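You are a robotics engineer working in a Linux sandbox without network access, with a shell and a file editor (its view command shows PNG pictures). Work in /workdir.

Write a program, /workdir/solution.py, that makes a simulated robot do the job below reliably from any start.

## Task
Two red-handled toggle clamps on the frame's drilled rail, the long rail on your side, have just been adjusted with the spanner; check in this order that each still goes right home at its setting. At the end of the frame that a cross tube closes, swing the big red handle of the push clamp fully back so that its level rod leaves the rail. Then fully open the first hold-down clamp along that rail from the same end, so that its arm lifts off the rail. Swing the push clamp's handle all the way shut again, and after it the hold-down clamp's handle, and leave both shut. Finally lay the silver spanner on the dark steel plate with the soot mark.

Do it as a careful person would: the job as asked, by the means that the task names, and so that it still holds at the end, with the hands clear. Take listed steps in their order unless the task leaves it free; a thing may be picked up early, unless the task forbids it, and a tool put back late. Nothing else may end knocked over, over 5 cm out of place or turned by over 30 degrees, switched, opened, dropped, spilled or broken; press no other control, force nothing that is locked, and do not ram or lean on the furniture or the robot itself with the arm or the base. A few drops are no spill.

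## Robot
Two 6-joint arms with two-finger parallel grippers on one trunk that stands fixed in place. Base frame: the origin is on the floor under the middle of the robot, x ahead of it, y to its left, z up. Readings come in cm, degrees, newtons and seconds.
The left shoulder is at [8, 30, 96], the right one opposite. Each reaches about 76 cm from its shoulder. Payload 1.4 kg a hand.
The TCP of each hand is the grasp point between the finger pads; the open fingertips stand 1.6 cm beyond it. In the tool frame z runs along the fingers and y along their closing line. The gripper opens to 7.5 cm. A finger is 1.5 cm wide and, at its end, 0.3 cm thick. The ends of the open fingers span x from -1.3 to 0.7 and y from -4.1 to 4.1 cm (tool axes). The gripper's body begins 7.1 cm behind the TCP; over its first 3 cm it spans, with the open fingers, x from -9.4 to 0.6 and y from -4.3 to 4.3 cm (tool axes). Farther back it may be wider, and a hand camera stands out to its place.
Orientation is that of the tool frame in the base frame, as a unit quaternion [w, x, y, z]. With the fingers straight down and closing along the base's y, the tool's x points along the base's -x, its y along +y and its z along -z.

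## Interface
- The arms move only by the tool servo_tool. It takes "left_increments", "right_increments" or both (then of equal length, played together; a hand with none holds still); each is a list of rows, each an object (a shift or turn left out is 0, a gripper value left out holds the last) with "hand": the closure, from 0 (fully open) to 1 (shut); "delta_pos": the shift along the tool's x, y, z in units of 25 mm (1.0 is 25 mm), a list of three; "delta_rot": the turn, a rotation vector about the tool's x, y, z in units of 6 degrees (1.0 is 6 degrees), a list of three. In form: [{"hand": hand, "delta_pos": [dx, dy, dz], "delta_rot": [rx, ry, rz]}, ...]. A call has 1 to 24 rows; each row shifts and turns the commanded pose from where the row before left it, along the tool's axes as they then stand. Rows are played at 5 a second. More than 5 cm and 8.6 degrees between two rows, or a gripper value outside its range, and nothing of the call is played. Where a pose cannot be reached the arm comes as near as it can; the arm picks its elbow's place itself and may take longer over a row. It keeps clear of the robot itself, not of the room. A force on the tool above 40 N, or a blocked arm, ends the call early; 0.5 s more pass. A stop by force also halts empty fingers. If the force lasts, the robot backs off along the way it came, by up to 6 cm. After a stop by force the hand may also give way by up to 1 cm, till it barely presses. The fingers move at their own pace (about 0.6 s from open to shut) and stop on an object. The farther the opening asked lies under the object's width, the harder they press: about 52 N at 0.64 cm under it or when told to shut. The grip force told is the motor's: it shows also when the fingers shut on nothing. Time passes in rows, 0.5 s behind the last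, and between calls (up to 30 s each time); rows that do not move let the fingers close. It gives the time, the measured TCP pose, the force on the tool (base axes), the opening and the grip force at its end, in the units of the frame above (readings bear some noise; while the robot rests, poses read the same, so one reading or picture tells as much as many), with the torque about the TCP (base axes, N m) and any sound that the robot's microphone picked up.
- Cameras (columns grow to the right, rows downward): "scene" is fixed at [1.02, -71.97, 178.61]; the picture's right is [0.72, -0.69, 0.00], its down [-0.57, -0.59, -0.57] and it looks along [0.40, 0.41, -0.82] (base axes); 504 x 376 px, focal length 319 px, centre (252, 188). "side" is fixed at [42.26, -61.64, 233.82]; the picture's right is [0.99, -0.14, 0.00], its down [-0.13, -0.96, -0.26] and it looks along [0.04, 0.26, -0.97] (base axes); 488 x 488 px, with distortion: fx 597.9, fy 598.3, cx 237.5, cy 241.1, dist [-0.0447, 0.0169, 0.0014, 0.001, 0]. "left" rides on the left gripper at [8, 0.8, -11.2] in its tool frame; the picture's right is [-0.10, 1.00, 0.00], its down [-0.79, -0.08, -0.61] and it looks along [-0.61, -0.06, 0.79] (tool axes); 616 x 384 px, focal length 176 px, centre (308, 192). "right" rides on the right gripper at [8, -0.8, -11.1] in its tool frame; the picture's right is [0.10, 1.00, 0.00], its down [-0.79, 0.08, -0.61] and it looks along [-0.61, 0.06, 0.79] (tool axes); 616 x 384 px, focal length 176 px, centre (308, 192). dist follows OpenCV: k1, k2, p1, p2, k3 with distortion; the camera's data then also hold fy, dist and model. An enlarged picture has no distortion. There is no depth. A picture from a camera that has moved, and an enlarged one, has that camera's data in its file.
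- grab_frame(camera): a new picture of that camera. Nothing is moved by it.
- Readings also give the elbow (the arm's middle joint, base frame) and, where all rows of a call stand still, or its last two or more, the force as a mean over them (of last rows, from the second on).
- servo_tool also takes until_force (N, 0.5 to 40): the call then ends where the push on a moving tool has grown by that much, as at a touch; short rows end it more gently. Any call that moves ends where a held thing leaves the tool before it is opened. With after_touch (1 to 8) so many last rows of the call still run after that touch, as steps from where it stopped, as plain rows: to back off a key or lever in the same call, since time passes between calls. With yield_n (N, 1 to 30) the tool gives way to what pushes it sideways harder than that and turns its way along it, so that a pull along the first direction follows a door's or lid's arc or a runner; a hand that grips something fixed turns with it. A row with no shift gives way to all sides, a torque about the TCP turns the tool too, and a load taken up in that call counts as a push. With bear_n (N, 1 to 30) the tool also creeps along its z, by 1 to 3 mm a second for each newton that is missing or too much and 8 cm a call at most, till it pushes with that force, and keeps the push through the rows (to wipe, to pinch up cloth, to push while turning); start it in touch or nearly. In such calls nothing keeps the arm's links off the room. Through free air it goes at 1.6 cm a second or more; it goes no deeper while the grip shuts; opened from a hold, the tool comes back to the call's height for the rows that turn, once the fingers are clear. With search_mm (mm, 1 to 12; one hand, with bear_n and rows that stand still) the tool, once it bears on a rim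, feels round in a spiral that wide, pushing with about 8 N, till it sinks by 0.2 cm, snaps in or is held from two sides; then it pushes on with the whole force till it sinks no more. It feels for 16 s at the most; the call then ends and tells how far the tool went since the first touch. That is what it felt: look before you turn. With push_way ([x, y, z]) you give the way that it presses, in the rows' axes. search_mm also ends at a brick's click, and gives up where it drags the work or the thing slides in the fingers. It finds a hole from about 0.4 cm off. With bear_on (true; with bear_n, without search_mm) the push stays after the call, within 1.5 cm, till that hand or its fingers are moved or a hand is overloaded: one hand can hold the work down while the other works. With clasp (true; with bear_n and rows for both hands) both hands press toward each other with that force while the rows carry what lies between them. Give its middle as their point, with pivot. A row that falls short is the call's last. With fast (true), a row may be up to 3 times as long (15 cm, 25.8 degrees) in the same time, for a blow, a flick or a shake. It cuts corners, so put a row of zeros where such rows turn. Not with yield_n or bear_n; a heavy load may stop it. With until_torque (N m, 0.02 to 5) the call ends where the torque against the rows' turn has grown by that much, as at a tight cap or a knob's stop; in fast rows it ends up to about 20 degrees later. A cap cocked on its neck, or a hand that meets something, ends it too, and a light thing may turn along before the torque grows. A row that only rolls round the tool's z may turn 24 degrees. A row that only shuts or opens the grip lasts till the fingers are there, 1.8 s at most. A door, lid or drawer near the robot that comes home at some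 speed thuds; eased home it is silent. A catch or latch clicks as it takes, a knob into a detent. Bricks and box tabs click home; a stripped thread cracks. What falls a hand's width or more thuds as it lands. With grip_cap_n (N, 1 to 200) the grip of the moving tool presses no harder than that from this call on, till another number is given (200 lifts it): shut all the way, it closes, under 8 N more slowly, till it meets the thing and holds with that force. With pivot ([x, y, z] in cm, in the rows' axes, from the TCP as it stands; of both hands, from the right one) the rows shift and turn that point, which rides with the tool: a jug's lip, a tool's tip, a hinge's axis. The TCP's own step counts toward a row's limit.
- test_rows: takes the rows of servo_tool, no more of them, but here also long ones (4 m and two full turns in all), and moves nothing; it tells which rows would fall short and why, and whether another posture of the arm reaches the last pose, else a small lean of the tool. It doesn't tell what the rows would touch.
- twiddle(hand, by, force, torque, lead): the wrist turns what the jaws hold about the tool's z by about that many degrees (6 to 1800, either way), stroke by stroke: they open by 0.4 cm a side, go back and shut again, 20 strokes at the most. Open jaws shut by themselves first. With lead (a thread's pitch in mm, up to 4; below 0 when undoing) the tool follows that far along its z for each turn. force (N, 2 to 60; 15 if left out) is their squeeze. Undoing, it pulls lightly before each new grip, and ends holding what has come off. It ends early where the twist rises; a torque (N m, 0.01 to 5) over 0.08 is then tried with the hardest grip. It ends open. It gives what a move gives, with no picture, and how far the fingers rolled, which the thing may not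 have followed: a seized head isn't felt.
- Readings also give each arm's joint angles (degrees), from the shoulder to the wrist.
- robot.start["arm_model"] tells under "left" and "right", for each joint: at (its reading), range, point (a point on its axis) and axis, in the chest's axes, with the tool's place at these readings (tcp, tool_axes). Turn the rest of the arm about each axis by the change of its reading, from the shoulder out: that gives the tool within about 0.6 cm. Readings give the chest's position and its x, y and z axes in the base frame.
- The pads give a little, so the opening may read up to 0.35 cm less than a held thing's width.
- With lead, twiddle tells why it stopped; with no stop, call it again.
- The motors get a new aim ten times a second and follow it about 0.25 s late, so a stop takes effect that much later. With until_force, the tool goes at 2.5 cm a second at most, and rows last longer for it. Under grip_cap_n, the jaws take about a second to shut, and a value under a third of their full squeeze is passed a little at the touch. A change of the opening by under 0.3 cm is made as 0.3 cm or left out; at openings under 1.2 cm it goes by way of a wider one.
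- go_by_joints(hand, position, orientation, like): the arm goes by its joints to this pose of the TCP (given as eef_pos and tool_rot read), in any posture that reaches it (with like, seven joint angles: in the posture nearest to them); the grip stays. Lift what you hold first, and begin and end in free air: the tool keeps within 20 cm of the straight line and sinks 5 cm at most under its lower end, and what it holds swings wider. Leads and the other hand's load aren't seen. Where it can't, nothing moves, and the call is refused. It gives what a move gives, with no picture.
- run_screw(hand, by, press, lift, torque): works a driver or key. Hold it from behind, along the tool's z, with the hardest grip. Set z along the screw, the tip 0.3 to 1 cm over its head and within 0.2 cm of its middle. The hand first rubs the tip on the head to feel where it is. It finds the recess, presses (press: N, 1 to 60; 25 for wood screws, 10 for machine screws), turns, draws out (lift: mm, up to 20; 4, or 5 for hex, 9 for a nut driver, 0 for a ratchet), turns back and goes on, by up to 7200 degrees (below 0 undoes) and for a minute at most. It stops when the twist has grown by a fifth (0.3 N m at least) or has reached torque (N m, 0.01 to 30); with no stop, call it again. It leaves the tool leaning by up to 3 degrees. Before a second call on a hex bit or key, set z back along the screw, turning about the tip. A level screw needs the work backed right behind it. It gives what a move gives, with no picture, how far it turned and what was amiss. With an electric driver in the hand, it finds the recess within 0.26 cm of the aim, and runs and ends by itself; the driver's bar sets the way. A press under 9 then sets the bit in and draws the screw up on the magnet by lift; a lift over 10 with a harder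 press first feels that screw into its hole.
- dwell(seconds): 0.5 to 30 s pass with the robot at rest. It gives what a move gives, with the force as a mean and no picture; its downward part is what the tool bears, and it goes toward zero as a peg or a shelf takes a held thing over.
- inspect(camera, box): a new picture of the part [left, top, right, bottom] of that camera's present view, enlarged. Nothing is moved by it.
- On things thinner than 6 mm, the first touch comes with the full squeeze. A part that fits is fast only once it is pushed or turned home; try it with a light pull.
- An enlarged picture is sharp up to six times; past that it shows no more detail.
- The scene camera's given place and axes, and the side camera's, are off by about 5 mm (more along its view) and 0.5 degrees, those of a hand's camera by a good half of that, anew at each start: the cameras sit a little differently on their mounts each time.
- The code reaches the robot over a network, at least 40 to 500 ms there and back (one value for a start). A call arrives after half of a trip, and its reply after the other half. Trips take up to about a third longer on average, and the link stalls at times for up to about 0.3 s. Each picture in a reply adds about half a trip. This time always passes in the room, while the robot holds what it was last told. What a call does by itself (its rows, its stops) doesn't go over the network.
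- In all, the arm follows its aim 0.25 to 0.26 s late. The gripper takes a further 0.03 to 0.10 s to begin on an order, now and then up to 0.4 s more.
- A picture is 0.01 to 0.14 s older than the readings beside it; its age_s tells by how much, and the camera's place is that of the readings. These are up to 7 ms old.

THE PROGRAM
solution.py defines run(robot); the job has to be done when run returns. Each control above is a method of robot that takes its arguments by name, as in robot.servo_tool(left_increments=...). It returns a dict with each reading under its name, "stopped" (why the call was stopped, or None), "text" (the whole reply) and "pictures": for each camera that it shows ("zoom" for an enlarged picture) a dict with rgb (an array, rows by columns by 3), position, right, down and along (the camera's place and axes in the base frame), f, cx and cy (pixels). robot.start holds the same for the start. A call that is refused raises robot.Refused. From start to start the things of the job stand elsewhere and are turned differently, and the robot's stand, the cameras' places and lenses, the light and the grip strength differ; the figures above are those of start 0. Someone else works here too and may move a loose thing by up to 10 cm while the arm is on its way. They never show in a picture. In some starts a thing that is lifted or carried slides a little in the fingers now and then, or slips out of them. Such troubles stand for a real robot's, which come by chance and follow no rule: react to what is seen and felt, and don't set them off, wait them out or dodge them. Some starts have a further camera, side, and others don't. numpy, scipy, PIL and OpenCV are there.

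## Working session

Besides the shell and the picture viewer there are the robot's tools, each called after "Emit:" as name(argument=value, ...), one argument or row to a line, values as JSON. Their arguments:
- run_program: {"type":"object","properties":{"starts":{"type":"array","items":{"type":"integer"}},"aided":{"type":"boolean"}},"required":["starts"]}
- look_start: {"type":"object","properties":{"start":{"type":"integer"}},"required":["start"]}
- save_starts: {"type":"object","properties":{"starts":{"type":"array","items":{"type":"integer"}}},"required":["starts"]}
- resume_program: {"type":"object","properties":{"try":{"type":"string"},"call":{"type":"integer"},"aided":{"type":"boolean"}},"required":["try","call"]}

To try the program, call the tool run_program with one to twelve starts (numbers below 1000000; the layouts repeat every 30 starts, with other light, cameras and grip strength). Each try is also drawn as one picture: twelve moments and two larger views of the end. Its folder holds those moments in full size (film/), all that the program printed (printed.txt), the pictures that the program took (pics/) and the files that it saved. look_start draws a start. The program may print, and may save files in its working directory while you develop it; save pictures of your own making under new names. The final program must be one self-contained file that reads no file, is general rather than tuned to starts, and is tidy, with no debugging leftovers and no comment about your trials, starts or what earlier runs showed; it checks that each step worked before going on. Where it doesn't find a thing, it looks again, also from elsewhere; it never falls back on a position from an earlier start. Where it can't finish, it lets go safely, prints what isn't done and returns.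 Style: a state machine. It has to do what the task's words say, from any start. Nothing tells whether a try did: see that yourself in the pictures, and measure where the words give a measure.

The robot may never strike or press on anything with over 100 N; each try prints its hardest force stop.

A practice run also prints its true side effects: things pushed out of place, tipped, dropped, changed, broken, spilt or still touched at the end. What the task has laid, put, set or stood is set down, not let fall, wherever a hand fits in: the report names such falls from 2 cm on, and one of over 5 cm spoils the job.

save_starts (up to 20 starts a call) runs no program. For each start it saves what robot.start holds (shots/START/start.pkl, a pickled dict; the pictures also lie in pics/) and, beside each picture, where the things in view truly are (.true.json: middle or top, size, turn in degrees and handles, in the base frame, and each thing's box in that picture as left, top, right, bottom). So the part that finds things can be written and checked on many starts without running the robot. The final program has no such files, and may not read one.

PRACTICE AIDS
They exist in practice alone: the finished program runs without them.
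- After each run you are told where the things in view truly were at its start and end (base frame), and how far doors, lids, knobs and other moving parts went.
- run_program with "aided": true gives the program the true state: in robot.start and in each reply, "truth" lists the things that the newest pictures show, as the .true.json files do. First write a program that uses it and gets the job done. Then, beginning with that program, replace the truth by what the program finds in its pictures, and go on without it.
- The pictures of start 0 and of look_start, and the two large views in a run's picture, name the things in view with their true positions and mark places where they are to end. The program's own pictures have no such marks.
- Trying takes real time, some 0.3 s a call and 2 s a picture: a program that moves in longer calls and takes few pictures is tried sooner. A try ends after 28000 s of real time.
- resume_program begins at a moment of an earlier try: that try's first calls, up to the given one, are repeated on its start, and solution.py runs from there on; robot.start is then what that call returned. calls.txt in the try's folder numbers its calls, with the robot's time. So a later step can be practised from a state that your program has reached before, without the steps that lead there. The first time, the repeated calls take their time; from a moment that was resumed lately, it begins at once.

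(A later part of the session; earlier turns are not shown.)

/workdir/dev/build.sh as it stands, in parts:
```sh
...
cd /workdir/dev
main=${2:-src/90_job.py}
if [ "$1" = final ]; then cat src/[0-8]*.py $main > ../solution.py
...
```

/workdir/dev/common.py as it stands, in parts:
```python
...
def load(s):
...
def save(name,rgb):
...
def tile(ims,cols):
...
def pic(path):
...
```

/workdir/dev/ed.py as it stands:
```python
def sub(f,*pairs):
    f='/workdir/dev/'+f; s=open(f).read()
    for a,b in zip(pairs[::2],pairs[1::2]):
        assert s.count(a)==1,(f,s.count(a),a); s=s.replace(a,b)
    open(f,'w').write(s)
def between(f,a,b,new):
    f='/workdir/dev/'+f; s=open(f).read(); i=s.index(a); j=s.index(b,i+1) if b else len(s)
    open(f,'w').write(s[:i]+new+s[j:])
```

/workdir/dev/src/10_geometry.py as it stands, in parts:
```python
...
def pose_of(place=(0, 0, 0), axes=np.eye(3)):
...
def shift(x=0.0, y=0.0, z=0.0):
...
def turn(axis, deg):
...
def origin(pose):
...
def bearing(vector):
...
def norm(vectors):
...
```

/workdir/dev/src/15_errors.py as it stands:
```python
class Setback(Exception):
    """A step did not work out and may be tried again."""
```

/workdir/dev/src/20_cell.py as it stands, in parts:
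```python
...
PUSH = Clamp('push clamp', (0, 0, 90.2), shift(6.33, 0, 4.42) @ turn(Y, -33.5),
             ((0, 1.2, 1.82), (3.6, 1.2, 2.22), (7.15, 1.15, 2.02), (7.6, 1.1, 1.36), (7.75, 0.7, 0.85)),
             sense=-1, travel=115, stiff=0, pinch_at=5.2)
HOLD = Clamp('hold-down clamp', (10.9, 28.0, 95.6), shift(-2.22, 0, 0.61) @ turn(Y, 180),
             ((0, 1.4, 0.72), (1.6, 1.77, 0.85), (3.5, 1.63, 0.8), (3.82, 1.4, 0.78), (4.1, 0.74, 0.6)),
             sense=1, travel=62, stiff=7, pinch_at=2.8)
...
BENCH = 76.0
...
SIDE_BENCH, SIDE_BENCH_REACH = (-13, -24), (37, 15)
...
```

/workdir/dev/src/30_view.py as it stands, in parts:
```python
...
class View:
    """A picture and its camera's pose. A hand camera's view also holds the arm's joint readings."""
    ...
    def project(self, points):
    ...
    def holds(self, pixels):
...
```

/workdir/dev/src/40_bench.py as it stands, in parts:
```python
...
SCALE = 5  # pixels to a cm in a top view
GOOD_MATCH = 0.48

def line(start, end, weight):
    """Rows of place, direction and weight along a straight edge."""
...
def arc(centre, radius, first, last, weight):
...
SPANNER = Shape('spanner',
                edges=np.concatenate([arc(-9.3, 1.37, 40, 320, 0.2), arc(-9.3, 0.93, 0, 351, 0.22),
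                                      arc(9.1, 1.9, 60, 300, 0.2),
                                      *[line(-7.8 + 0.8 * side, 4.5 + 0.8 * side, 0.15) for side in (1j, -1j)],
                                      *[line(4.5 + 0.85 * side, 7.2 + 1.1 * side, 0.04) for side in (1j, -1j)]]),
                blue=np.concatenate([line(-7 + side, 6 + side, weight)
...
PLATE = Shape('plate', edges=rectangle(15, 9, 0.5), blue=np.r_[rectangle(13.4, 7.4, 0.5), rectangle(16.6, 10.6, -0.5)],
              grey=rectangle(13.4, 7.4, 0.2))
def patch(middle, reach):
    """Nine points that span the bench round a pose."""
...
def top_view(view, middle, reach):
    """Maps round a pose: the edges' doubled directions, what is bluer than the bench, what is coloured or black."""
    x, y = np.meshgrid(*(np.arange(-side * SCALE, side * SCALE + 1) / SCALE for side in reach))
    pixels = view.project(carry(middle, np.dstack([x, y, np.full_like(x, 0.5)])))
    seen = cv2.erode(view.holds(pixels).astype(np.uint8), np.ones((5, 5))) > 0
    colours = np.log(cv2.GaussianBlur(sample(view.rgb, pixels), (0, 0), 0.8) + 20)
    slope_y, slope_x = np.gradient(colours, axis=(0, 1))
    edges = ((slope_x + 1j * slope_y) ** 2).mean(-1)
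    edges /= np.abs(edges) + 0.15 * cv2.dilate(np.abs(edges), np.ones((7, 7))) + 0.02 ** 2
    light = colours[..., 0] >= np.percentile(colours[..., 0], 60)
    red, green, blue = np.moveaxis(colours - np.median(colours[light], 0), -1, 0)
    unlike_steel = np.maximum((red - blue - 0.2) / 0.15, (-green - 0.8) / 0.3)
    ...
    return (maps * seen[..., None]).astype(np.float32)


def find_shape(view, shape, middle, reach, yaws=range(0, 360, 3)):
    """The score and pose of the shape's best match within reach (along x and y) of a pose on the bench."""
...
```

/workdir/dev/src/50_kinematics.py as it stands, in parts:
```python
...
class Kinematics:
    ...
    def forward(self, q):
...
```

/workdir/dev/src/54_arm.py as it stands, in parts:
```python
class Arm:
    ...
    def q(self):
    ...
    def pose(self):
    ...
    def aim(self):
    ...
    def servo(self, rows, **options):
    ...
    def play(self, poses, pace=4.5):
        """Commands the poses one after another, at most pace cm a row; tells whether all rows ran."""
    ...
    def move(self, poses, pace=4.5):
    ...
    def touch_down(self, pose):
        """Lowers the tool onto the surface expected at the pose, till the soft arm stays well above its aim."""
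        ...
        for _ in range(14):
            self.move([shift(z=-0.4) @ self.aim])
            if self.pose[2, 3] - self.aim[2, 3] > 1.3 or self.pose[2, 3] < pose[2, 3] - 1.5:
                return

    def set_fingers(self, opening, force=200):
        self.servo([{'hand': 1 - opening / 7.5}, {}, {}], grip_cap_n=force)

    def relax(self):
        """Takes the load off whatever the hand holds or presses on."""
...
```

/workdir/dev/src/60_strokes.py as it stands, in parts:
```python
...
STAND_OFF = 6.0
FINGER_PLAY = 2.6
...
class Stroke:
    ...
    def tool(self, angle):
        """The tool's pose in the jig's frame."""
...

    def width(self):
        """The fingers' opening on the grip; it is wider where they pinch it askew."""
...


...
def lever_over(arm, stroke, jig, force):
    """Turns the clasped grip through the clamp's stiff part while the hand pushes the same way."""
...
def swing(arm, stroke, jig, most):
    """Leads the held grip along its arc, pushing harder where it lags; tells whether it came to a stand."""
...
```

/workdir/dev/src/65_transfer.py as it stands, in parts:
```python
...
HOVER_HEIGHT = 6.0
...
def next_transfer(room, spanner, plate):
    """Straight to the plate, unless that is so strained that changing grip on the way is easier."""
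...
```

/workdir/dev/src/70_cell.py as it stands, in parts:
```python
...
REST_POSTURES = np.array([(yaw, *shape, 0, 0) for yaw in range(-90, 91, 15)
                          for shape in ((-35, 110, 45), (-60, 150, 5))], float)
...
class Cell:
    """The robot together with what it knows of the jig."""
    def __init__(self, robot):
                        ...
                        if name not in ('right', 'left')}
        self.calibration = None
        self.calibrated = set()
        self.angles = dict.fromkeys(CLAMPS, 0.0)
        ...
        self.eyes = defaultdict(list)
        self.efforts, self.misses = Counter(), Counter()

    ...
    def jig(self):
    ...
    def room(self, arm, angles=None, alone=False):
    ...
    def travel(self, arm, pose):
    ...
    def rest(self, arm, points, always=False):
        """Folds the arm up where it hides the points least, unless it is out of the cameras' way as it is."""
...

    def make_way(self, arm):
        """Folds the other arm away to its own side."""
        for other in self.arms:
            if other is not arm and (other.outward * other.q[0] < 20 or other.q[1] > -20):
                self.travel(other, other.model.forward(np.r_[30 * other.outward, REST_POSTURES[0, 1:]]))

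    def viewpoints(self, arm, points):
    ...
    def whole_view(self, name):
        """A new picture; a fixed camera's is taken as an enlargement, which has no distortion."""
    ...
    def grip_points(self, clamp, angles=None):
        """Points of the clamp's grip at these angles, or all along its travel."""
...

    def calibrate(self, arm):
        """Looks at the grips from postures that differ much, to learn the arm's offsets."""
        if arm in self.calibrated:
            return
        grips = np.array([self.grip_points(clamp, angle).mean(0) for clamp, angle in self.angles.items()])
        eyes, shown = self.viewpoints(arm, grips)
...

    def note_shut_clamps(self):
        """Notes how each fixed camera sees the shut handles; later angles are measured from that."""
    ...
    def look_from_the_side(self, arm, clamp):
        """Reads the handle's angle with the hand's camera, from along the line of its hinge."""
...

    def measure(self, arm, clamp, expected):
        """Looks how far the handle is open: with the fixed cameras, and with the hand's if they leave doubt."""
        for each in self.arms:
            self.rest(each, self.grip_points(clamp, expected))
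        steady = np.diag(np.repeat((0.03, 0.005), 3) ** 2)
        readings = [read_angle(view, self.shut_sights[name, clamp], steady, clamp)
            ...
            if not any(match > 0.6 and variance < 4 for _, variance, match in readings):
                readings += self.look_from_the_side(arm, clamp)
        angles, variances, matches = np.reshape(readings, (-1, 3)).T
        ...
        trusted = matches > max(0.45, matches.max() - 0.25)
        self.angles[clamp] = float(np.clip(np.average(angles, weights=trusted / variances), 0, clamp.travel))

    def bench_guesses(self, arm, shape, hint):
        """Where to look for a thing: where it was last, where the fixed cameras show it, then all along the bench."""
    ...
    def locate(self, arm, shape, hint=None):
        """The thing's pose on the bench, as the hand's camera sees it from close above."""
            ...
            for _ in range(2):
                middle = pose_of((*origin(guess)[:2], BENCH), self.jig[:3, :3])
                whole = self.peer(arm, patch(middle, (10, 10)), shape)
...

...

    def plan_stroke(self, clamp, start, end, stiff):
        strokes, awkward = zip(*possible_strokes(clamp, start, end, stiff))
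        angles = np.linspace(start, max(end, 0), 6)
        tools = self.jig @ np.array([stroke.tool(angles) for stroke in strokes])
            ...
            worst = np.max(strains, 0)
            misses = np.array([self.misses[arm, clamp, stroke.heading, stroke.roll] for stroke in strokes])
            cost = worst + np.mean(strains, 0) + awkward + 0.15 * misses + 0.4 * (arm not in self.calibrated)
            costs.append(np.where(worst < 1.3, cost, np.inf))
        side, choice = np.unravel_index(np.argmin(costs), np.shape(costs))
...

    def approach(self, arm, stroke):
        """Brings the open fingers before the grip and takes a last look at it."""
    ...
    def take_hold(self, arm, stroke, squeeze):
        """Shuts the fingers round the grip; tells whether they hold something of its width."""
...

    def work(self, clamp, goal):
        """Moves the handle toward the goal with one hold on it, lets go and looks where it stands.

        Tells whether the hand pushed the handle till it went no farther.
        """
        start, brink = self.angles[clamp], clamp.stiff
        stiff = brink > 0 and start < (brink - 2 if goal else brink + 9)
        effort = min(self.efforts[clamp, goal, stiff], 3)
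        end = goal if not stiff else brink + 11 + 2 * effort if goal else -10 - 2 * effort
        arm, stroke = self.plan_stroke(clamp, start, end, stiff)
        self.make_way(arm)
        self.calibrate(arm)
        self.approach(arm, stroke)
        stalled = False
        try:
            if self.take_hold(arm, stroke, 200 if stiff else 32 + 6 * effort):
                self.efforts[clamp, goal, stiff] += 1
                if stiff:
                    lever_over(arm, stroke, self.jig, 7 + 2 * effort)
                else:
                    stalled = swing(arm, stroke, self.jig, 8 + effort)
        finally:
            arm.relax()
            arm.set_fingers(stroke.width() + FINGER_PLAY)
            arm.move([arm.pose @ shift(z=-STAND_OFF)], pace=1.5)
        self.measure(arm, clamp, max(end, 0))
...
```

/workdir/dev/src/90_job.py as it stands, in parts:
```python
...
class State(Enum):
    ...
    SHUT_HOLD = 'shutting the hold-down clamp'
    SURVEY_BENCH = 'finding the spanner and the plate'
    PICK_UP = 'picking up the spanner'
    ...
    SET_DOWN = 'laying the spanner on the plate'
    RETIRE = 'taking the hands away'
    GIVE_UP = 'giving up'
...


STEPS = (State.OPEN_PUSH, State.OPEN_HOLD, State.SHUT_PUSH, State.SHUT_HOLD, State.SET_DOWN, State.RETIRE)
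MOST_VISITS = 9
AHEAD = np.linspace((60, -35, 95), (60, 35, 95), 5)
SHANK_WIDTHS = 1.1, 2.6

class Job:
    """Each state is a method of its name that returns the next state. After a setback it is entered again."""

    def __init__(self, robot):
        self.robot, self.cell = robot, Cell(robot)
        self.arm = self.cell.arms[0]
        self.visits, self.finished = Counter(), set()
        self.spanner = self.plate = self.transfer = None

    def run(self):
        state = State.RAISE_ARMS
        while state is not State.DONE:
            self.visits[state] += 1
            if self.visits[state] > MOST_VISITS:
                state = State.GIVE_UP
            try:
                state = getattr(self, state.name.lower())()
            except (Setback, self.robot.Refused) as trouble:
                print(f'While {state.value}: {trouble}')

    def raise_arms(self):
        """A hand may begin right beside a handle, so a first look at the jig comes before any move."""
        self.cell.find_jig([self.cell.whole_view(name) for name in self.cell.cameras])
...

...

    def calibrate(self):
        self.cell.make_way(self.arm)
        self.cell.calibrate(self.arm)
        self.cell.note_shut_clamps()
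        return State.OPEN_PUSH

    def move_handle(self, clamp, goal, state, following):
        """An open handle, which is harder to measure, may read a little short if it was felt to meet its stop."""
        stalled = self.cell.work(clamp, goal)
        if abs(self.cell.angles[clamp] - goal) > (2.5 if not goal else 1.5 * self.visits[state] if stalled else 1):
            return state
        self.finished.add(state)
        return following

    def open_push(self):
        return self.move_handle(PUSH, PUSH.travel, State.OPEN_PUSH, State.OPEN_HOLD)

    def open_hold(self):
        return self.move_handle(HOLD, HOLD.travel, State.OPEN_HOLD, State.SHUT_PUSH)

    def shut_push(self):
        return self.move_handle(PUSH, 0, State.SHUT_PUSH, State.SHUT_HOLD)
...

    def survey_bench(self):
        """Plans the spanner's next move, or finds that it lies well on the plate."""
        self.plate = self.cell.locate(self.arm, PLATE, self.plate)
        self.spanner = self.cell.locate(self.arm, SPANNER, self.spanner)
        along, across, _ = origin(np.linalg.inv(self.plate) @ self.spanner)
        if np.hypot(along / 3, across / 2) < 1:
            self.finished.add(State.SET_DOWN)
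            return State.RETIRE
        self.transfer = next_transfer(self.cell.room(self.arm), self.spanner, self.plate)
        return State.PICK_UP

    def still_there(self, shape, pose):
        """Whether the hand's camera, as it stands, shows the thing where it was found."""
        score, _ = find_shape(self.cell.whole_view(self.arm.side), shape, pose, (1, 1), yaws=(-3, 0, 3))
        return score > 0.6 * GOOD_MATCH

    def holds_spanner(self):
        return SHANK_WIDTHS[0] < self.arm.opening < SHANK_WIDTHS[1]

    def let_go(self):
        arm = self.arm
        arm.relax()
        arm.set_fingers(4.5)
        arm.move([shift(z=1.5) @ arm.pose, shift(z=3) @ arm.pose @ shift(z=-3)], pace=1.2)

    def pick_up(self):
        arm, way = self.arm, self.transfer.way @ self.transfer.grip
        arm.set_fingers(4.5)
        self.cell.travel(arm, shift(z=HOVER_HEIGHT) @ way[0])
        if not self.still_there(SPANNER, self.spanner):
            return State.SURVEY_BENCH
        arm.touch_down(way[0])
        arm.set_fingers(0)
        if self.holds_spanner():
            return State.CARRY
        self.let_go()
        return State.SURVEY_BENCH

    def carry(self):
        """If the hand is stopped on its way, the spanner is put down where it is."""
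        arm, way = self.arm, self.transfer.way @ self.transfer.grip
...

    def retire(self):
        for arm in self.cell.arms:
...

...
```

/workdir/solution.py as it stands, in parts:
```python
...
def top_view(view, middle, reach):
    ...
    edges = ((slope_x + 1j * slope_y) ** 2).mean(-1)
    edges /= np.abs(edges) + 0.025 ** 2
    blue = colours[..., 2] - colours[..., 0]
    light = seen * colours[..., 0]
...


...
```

View /workdir/v/g.png

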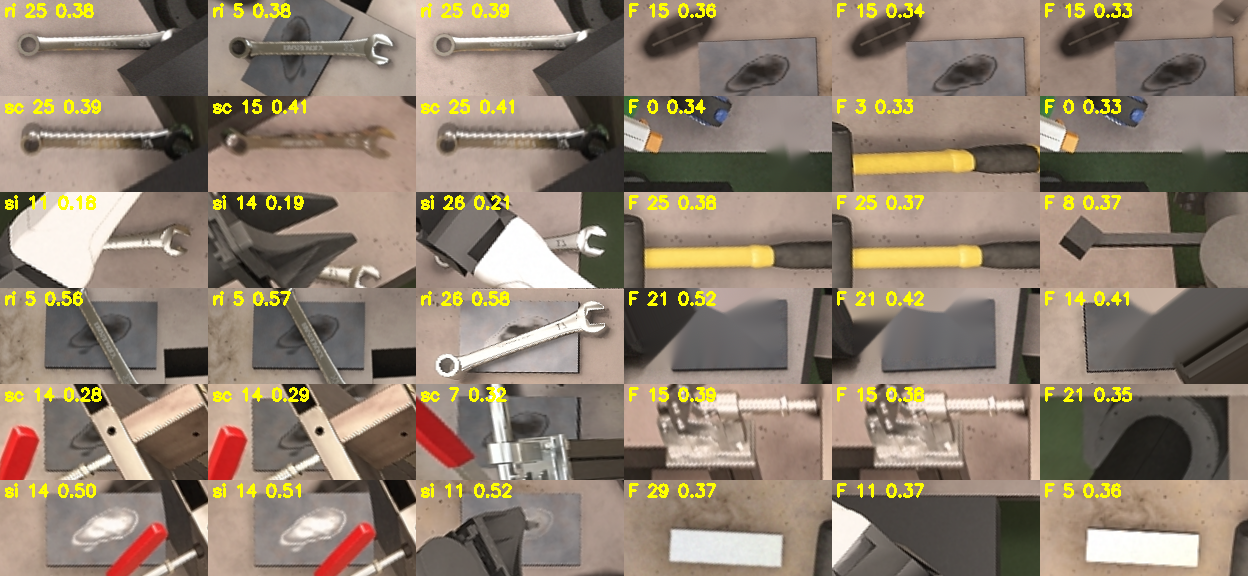

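```bash
cd /workdir/dev; python3 - <<'E'
from ed import *
sub('src/40_bench.py','''    edges /= np.abs(edges) + 0.15 * cv2.dilate(np.abs(edges), np.ones((7, 7))) + 0.02 ** 2
''','''    edges /= np.abs(edges) + 0.025 ** 2
''')
from base import *
D=pickle.load(open('det.pkl','rb'))
ims=[]
for run,name in(('018_start25','side'),('018_start21','right'),('018_start15','scene')):
    e=[e for e in D[run] if e['name']==name][0]
    v=View(e['name'],pic(e['pic'])); v.pose=e['pose']
    m=top_view(v,e['jig']@shift(*SIDE_BENCH,BENCH),(49,27))
    ims+=[(np.abs(x)*255).astype(np.uint8) for x in (np.hypot(m[...,0],m[...,1]),m[...,2],m[...,3])]
save('g',tile(ims,3)); print(SPANNER.grey[:,2].real.sum())
E
```

```text
0.5
```

View /workdir/v/g.png

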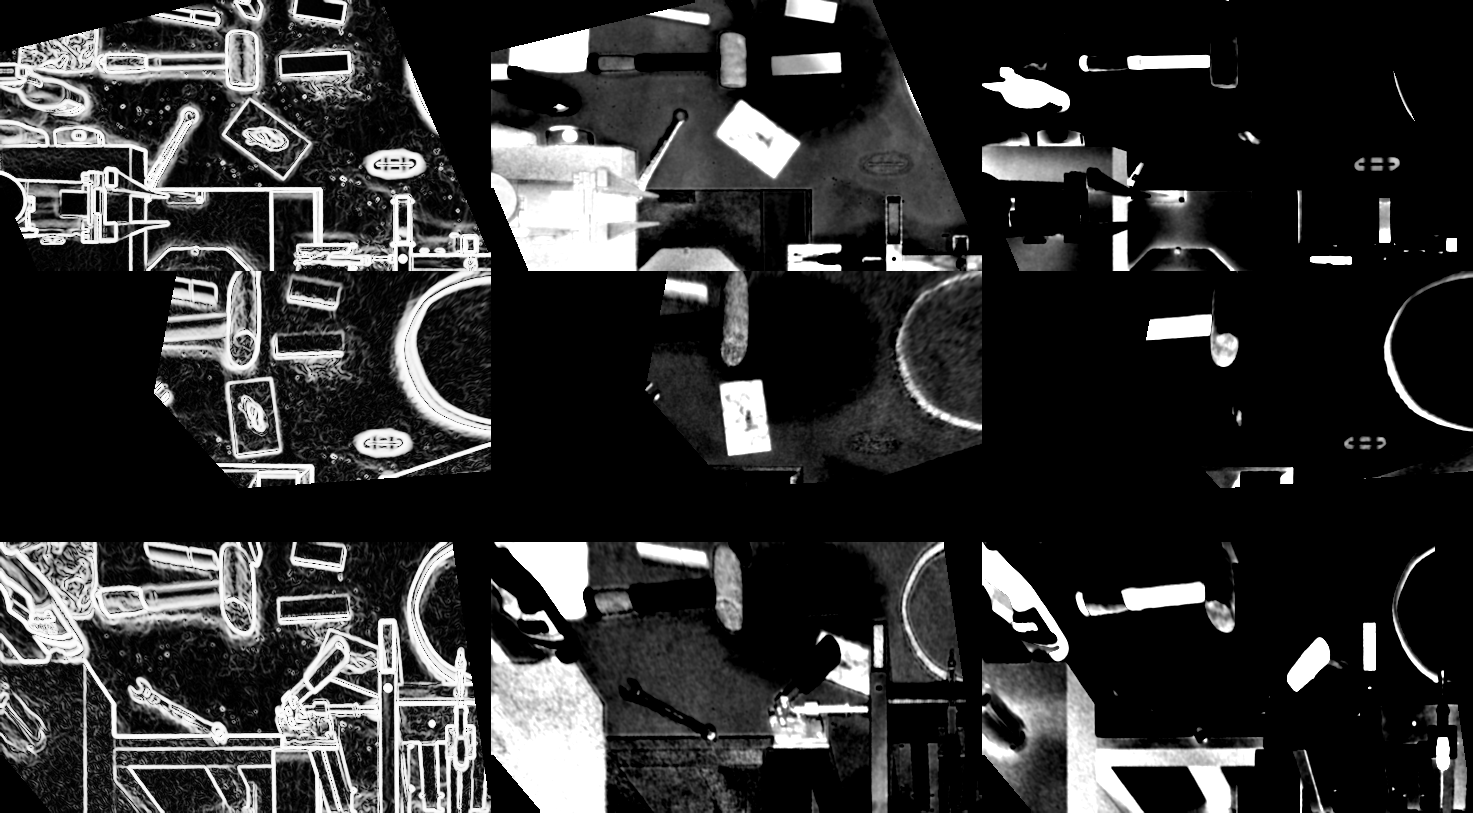

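```bash
cd /workdir/dev; cat > tj.py <<'E'
from base import *
from multiprocessing import Pool
cv2.setNumThreads(1)
D=pickle.load(open('det.pkl','rb'))
PARTS=[arc(-9.3, 1.37, 40, 320, 1), arc(-9.3, 0.93, 0, 351, 1), arc(-9.3, 0.7, 0, 351, 1),arc(9.1, 1.9, 60, 300, 1),*[line(-7.8 + 0.8 * side, 4.5 + 0.8 * side, 1) for side in (1j, -1j)],
   np.concatenate([line(-7 + 2.3 * side, 5 + 2.3 * side, .5) for side in (1j, -1j)])]
def parts(v,p):
    m=top_view(v,p,(14,12)); E=m[...,0]+1j*m[...,1]; o=[]
    for P in PARTS:
        px=np.round((P[:,0]+14+12j)*SCALE); e=E[px.imag.astype(int),px.real.astype(int)]
        o.append((-(e*np.conj((P[:,1]/abs(P[:,1]))**2)).real).mean())
    o.append(np.abs(e).mean())
    return o
def job(a):
    run,e,k=a; sh=SPANNER; L,W=(12,2.6)
    v=View(e['name'],pic(e['pic']),np.zeros(6) if e['name']=='right' else None); v.pose=e['pose']
    mid=e['jig']@shift(*SIDE_BENCH,BENCH)
    spine=v.project(patch(e[k],(L-1,W-1))); vis=v.holds(spine).all()
    t,p=find_shape(v,sh,e[k],(5,5),range(-9,10,3)); pt=parts(v,p)
    if not vis: p=e[k]
    m=np.zeros(v.rgb.shape[:2],np.uint8); cv2.fillConvexPoly(m,np.clip(v.project(carry(p,np.array([(L,W,.5),(L,-W,.5),(-L,-W,.5),(-L,W,.5)]))),-3000,3000).astype(np.int32),1)
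    if v.holds(spine).any(): v.rgb=cv2.inpaint(v.rgb.astype(np.uint8),m,3,cv2.INPAINT_TELEA).astype(np.float32)
    f,p=find_shape(v,sh,mid,SIDE_BENCH_REACH,range(0,360,6))
    return dict(run=run,n=e['n'],name=e['name'],k=k,vis=vis,t=[t]+pt,f=[f]+parts(v,p))
A=[(r,e,'sp') for r,L in D.items() for e in L if e['k']=='inspect']
R=Pool(2).map(job,A); pickle.dump(R,open('tj.pkl','wb'))
for name in('right','scene','side'):
    T=np.array([r['t'] for r in R if r['name']==name and r['vis'] and r['t'][0]>.4]); F=np.array([r['f'] for r in R if r['name']==name])
    print(name); print(np.percentile(T,[0,10,50],axis=0)); print(np.percentile(F,[100,90,50],axis=0))
    for nm,f in (('ring',lambda A:A[:,1:3].mean(1)),('min',lambda A:np.minimum(A[:,1:3].mean(1),A[:,4:6].min(1))),('geo',lambda A:np.cbrt(np.prod(np.clip(np.c_[A[:,1:3].mean(1),A[:,4:6]],0,1),1))),('clean',lambda A:A[:,0]-.3*A[:,-1])):
        print(nm,np.sort(f(T))[:5],-np.sort(-f(F))[:5])
E
python3 tj.py
```

```text
right
[[ 0.55  0.31  0.49  0.08 -0.18  0.37  0.48 -0.17  0.06]
 [ 0.63  0.54  0.74  0.42  0.14  0.52  0.67 -0.03  0.1 ]
 [ 0.77  0.84  0.93  0.8   0.46  0.86  0.88  0.07  0.28]]
[[0.48 0.86 0.88 0.75 0.52 0.99 0.98 0.57 0.66]
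 [0.42 0.66 0.56 0.35 0.36 0.83 0.81 0.27 0.42]
 [0.36 0.41 0.42 0.21 0.18 0.36 0.44 0.06 0.35]]
ring [0.55 0.61 0.63 0.63 0.66] [0.79 0.77 0.69 0.65 0.62]
min [-0.18 -0.18 -0.15  0.07  0.08] [0.3  0.28 0.28 0.28 0.27]
geo [0.   0.   0.   0.36 0.4 ] [0.46 0.43 0.41 0.41 0.41]
clean [0.41 0.42 0.45 0.47 0.49] [0.38 0.38 0.38 0.36 0.36]
scene
[[0.54 0.27 0.2  0.05 0.1  0.55 0.27 0.   0.1 ]
 [0.56 0.42 0.53 0.21 0.14 0.68 0.43 0.03 0.14]
 [0.66 0.65 0.77 0.61 0.41 0.82 0.89 0.18 0.24]]
[[0.5  0.71 0.82 0.82 0.48 0.99 0.87 0.51 0.63]
 [0.46 0.64 0.6  0.56 0.22 0.97 0.77 0.44 0.61]
 [0.42 0.5  0.41 0.22 0.18 0.68 0.61 0.07 0.4 ]]
ring [0.42 0.57 0.59 0.59 0.59] [0.76 0.62 0.6  0.59 0.59]
min [0.1  0.1  0.12 0.13 0.16] [0.34 0.25 0.25 0.22 0.22]
geo [0.36 0.36 0.37 0.37 0.39] [0.49 0.48 0.47 0.44 0.38]
clean [0.41 0.43 0.43 0.43 0.47] [0.43 0.42 0.39 0.39 0.39]
side
[[ 0.51  0.32  0.24  0.07 -0.04  0.48  0.41 -0.03  0.1 ]
 [ 0.6   0.39  0.49  0.12  0.17  0.76  0.57 -0.    0.11]
 [ 0.78  0.79  0.93  0.75  0.45  0.86  0.79  0.1   0.18]]
[[0.5  0.63 0.91 0.85 0.79 0.96 0.94 0.49 0.73]
 [0.49 0.53 0.76 0.63 0.68 0.94 0.82 0.11 0.57]
 [0.42 0.32 0.31 0.19 0.2  0.71 0.64 0.   0.21]]
ring [0.32 0.62 0.63 0.63 0.64] [0.72 0.72 0.71 0.67 0.54]
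min [-0.04  0.05  0.16  0.17  0.25] [0.54 0.53 0.52 0.52 0.5 ]
geo [0.   0.3  0.44 0.44 0.45] [0.63 0.63 0.63 0.62 0.62]
clean [0.35 0.44 0.48 0.53 0.53] [0.44 0.42 0.42 0.42 0.41]
```

```bash
cd /workdir/dev; python3 - <<'E'
from base import *
R=pickle.load(open('tj.pkl','rb'))
for name in('right','scene','side'):
    T=np.array([r['t'] for r in R if r['name']==name and r['vis'] and r['t'][0]>.4]); F=np.array([r['f'] for r in R if r['name']==name])
    print(name)
    for nm,f in (('tot',lambda A:A[:,0]),('min',lambda A:np.minimum(A[:,1:3].mean(1),A[:,5:7].min(1))),('min2',lambda A:np.minimum(A[:,1:3].mean(1),A[:,5:7].mean(1))),('geo',lambda A:np.cbrt(np.prod(np.clip(np.c_[A[:,1:3].mean(1),A[:,5:7]],0,1),1)))):
        print(nm,np.sort(f(T))[:6],-np.sort(-f(F))[:6])
E
```

```text
right
tot [0.55 0.56 0.59 0.59 0.6  0.62] [0.48 0.45 0.45 0.44 0.43 0.42]
min [0.37 0.37 0.39 0.42 0.46 0.48] [0.41 0.39 0.38 0.37 0.37 0.36]
min2 [0.55 0.59 0.6  0.61 0.61 0.63] [0.43 0.42 0.41 0.41 0.41 0.39]
geo [0.57 0.61 0.63 0.65 0.68 0.68] [0.61 0.61 0.59 0.58 0.57 0.56]
scene
tot [0.54 0.55 0.55 0.56 0.56 0.57] [0.5  0.49 0.47 0.46 0.44 0.44]
min [0.27 0.34 0.38 0.41 0.42 0.51] [0.53 0.52 0.52 0.52 0.44 0.4 ]
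min2 [0.42 0.57 0.58 0.59 0.59 0.59] [0.59 0.56 0.56 0.54 0.53 0.53]
geo [0.57 0.58 0.59 0.63 0.65 0.66] [0.75 0.74 0.62 0.62 0.61 0.6 ]
side
tot [0.51 0.51 0.59 0.6  0.6  0.6 ] [0.5  0.5  0.5  0.5  0.49 0.49]
min [0.32 0.41 0.48 0.5  0.5  0.58] [0.4  0.35 0.34 0.33 0.32 0.28]
min2 [0.32 0.52 0.61 0.62 0.63 0.63] [0.42 0.42 0.41 0.41 0.4  0.4 ]
geo [0.56 0.61 0.62 0.68 0.68 0.74] [0.67 0.62 0.58 0.56 0.56 0.56]
```

```bash
cd /workdir/dev; python3 - <<'E'
from ed import *
sub('src/40_bench.py','GOOD_MATCH = 0.48','GOOD_MATCH = 0.5')
sub('src/54_arm.py','''            if self.pose[2, 3] - self.aim[2, 3] > 1.3 or self.pose[2, 3] < pose[2, 3] - 1.5:
                return
''','''            if self.pose[2, 3] - self.aim[2, 3] > 1.3 or self.pose[2, 3] < pose[2, 3] - 1.5:
                break
        self.move([shift(z=0.6) @ self.aim])
''','''        self.servo([{'hand': 1 - opening / 7.5}, {}, {}], grip_cap_n=force)
''','''        if not any(self.servo([{'hand': 1 - opening / 7.5}, {}, {}], grip_cap_n=force) for _ in range(3)):
            raise Setback(f'the {self.side} fingers were stopped')
''')
sub('src/60_strokes.py','''    def width(self):''','''    def angle_at(self, place):
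        """The handle's angle that goes with a place of the TCP."""
        angles = np.arange(self.clamp.travel + 1.0)
        return angles[norm(origin(self.tool(angles)) - place).argmin()]

    def width(self):''')
sub('src/70_cell.py','''    def measure(self, arm, clamp, expected):
        """Looks how far the handle is open: with the fixed cameras, and with the hand's if they leave doubt."""
        for each in self.arms:
            self.rest(each, self.grip_points(clamp, expected))
''','''    def measure(self, clamp):
        """Looks how far the handle is open: with the fixed cameras, and with a hand's if they leave doubt."""
        for arm in self.arms:
            with suppress(Setback):
                self.rest(arm, self.grip_points(clamp, self.angles[clamp]))
''','''readings += self.look_from_the_side(arm, clamp)''','''readings += self.look_from_the_side(self.worker, clamp)''',
'''        self.angles[clamp] = float(np.clip(np.average(angles, weights=trusted / variances), 0, clamp.travel))
''','''        self.angles[clamp] = float(np.clip(np.average(angles, weights=trusted / variances), 0, clamp.travel))
        return self.angles[clamp]
''',
'''        self.calibration = None
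''','''        self.calibration = self.worker = None
''')
between('src/70_cell.py','    def work(self',None,'''    def work(self, clamp, goal):
        """Moves the handle toward the goal with one hold on it; tells whether it was pushed till it stood."""
        start, brink = self.angles[clamp], clamp.stiff
        stiff = brink > 0 and start < (brink - 2 if goal else brink + 9)
        effort = min(self.efforts[clamp, goal, stiff], 3)
        end = goal if not stiff else brink + 11 + 2 * effort if goal else -10 - 2 * effort
        arm, stroke = self.plan_stroke(clamp, start, end, stiff)
        self.engage(arm)
        self.uses[arm, stroke.kind()] += 1
        self.approach(arm, stroke)
        try:
            if not self.take_hold(arm, stroke, 200 if stiff else 32 + 6 * effort):
                raise Setback(f"the fingers missed the {clamp.name}'s grip")
            self.efforts[clamp, goal, stiff] += 1
            if stiff:
                lever_over(arm, stroke, self.jig, 7 + 2 * effort)
            return not stiff and swing(arm, stroke, self.jig, 8 + effort)
        finally:
            arm.relax()
            self.angles[clamp] = stroke.angle_at(origin(np.linalg.inv(self.jig) @ arm.pose))
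            arm.set_fingers(stroke.width() + FINGER_PLAY)
            arm.move([arm.pose @ shift(z=-STAND_OFF)], pace=1.5)


''')
sub('src/70_cell.py','''self.efforts, self.misses = Counter(), Counter()''','''self.efforts, self.uses = Counter(), Counter()''',
'''            misses = np.array([self.misses[arm, clamp, stroke.heading, stroke.roll] for stroke in strokes])
            cost = worst + np.mean(strains, 0) + awkward + 0.15 * misses + 0.4 * (arm not in self.calibrated)
''','''            repeats = np.array([max(self.uses[arm, stroke.kind()] - 1, 0) for stroke in strokes])
            cost = worst + np.mean(strains, 0) + awkward + 0.2 * repeats + 0.4 * (arm not in self.calibrated)
''','''    def plan_stroke(self, clamp, start, end, stiff):
''','''    def plan_stroke(self, clamp, start, end, stiff):
        """The easiest arm and stroke. A kind of stroke that had to be repeated gives way to others."""
''','''    def make_way(self, arm):
        """Folds the other arm away to its own side."""
        for other in self.arms:
            if other is not arm and (other.outward * other.q[0] < 20 or other.q[1] > -20):
                self.travel(other, other.model.forward(np.r_[30 * other.outward, REST_POSTURES[0, 1:]]))
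''','''    def engage(self, arm):
        """Makes the arm ready for work, with the other one folded away to its own side."""
        for other in self.arms:
            if other is not arm and (other.outward * other.q[0] < 20 or other.q[1] > -20):
                self.travel(other, other.model.forward(np.r_[30 * other.outward, REST_POSTURES[0, 1:]]))
        if arm not in self.calibrated:
            self.calibrate(arm)
        self.worker = arm
''','''        if arm in self.calibrated:
            return
''','',
'''middle = pose_of((*origin(guess)[:2], BENCH), self.jig[:3, :3])''','''middle = pose_of(origin(guess), self.jig[:3, :3])''')
sub('src/60_strokes.py','''    def angle_at(self''','''    def kind(self):
        return self.clamp, self.end > self.start, self.heading, self.roll

    def angle_at(self''')
sub('src/90_job.py','''    SURVEY_BENCH = ''','''    CHECK_HANDLE = 'looking where the handle stands'
    SURVEY_BENCH = ''',
'''STEPS = (State.OPEN_PUSH, State.OPEN_HOLD, State.SHUT_PUSH, State.SHUT_HOLD, State.SET_DOWN, State.RETIRE)
''','''# For each handle move: the clamp, the angle that it is to reach and the state that follows then.
HANDLE_MOVES = {State.OPEN_PUSH: (PUSH, PUSH.travel, State.OPEN_HOLD),
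                State.OPEN_HOLD: (HOLD, HOLD.travel, State.SHUT_PUSH),
                State.SHUT_PUSH: (PUSH, 0, State.SHUT_HOLD),
                State.SHUT_HOLD: (HOLD, 0, State.SURVEY_BENCH)}
AFTER_SETBACK = {**dict.fromkeys(HANDLE_MOVES, State.CHECK_HANDLE), State.PICK_UP: State.LET_GO}
STEPS = (*HANDLE_MOVES, State.SET_DOWN, State.RETIRE)
''',
'''    RETIRE = ''','''    LET_GO = 'letting go of the spanner'
    RETIRE = ''')
between('src/90_job.py','class Job:','    def raise_arms','''class Job:
    """Each state's method returns the next state. A setback leads to the same state, but see AFTER_SETBACK."""

    def __init__(self, robot):
        self.robot, self.cell = robot, Cell(robot)
        self.state, self.visits, self.finished = State.RAISE_ARMS, Counter(), set()
        self.move, self.stalled = None, False
        self.arm = self.spanner = self.plate = self.transfer = None

    def run(self):
        while self.state is not State.DONE:
            self.visits[self.state] += 1
            if self.visits[self.state] > MOST_VISITS:
                self.state = State.GIVE_UP
            action = self.move_handle if self.state in HANDLE_MOVES else getattr(self, self.state.name.lower())
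            try:
                self.state = action()
            except (Setback, self.robot.Refused) as trouble:
                print(f'While {self.state.value}: {trouble}')
                self.state = AFTER_SETBACK.get(self.state, self.state)

''')
between('src/90_job.py','    def calibrate','    def survey_bench','''    def calibrate(self):
        self.cell.engage(self.arm)
        self.cell.note_shut_clamps()
        return State.OPEN_PUSH

    def move_handle(self):
        self.move, self.stalled, self.visits[State.CHECK_HANDLE] = self.state, False, 0
        clamp, goal, _ = HANDLE_MOVES[self.move]
        self.stalled = self.cell.work(clamp, goal)
        return State.CHECK_HANDLE

    def check_handle(self):
        """An open handle, which is harder to measure, may read a little short if it was felt to meet its stop."""
        clamp, goal, following = HANDLE_MOVES[self.move]
        slack = 2.5 if goal == 0 else 1.5 * self.visits[self.move] if self.stalled else 1
        if abs(self.cell.measure(clamp) - goal) > slack:
            return self.move
        self.finished.add(self.move)
        return following

''')
between('src/90_job.py','    def survey_bench','    def retire','''    def survey_bench(self):
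        """Plans the spanner's next move, or finds that it lies well on the plate. It is put straight once at most."""
        self.cell.engage(self.arm)
        self.plate = self.cell.locate(self.arm, PLATE, self.plate)
        self.spanner = self.cell.locate(self.arm, SPANNER, self.spanner)
        along, across, _ = origin(np.linalg.inv(self.plate) @ self.spanner)
        off_middle = np.hypot(along / 3, across / 2)
        if off_middle < (1.5 if self.on_plate else 1):
            self.finished.add(State.SET_DOWN)
            return State.RETIRE
        self.on_plate = off_middle < 1.5
        self.transfer = next_transfer(self.cell.room(self.arm), self.spanner, self.plate)
        return State.PICK_UP

    def still_there(self, shape, pose):
        """Whether the hand's camera, as it stands, shows the thing where it was found."""
        score, _ = find_shape(self.cell.whole_view(self.arm.side), shape, pose, (1, 1), yaws=(-3, 0, 3))
        return score > 0.6 * GOOD_MATCH

    def pick_up(self):
        arm, way = self.arm, self.transfer.way @ self.transfer.grip
        arm.set_fingers(4.5)
        self.cell.travel(arm, shift(z=HOVER_HEIGHT) @ way[0])
        if not self.still_there(SPANNER, self.spanner):
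            return State.SURVEY_BENCH
        arm.touch_down(way[0])
        arm.set_fingers(0)
        if not SHANK_WIDTHS[0] < arm.opening < SHANK_WIDTHS[1]:
            raise Setback("the fingers missed the spanner's shank")
        return State.CARRY

    def carry(self):
        """If the hand is stopped on its way, the spanner is put down where it is."""
        arm, way = self.arm, self.transfer.way @ self.transfer.grip
        self.spanner = self.transfer.way[-1]
        if not arm.play(way[1:-1], pace=1.5):
            held = arm.pose @ np.linalg.inv(self.transfer.grip)
            self.spanner = shift(*origin(held)[:2], BENCH) @ turn(Z, bearing(held[:3, X]))
        return State.SET_DOWN if arm.opening > 0.3 else State.LET_GO

    def set_down(self):
        self.arm.touch_down(self.spanner @ self.transfer.grip)
        return State.LET_GO

    def let_go(self):
        arm = self.arm
        arm.relax()
        arm.set_fingers(4.5)
        arm.move([shift(z=1.5) @ arm.pose, shift(z=3) @ arm.pose @ shift(z=-3)], pace=1.2)
        return State.SURVEY_BENCH

''')
sub('src/90_job.py','''        self.arm = self.spanner = self.plate = self.transfer = None
''','''        self.arm = self.spanner = self.plate = self.transfer = None
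        self.on_plate = False
''')
E
./build.sh dev
```

```text
1459 ../solution.py
```

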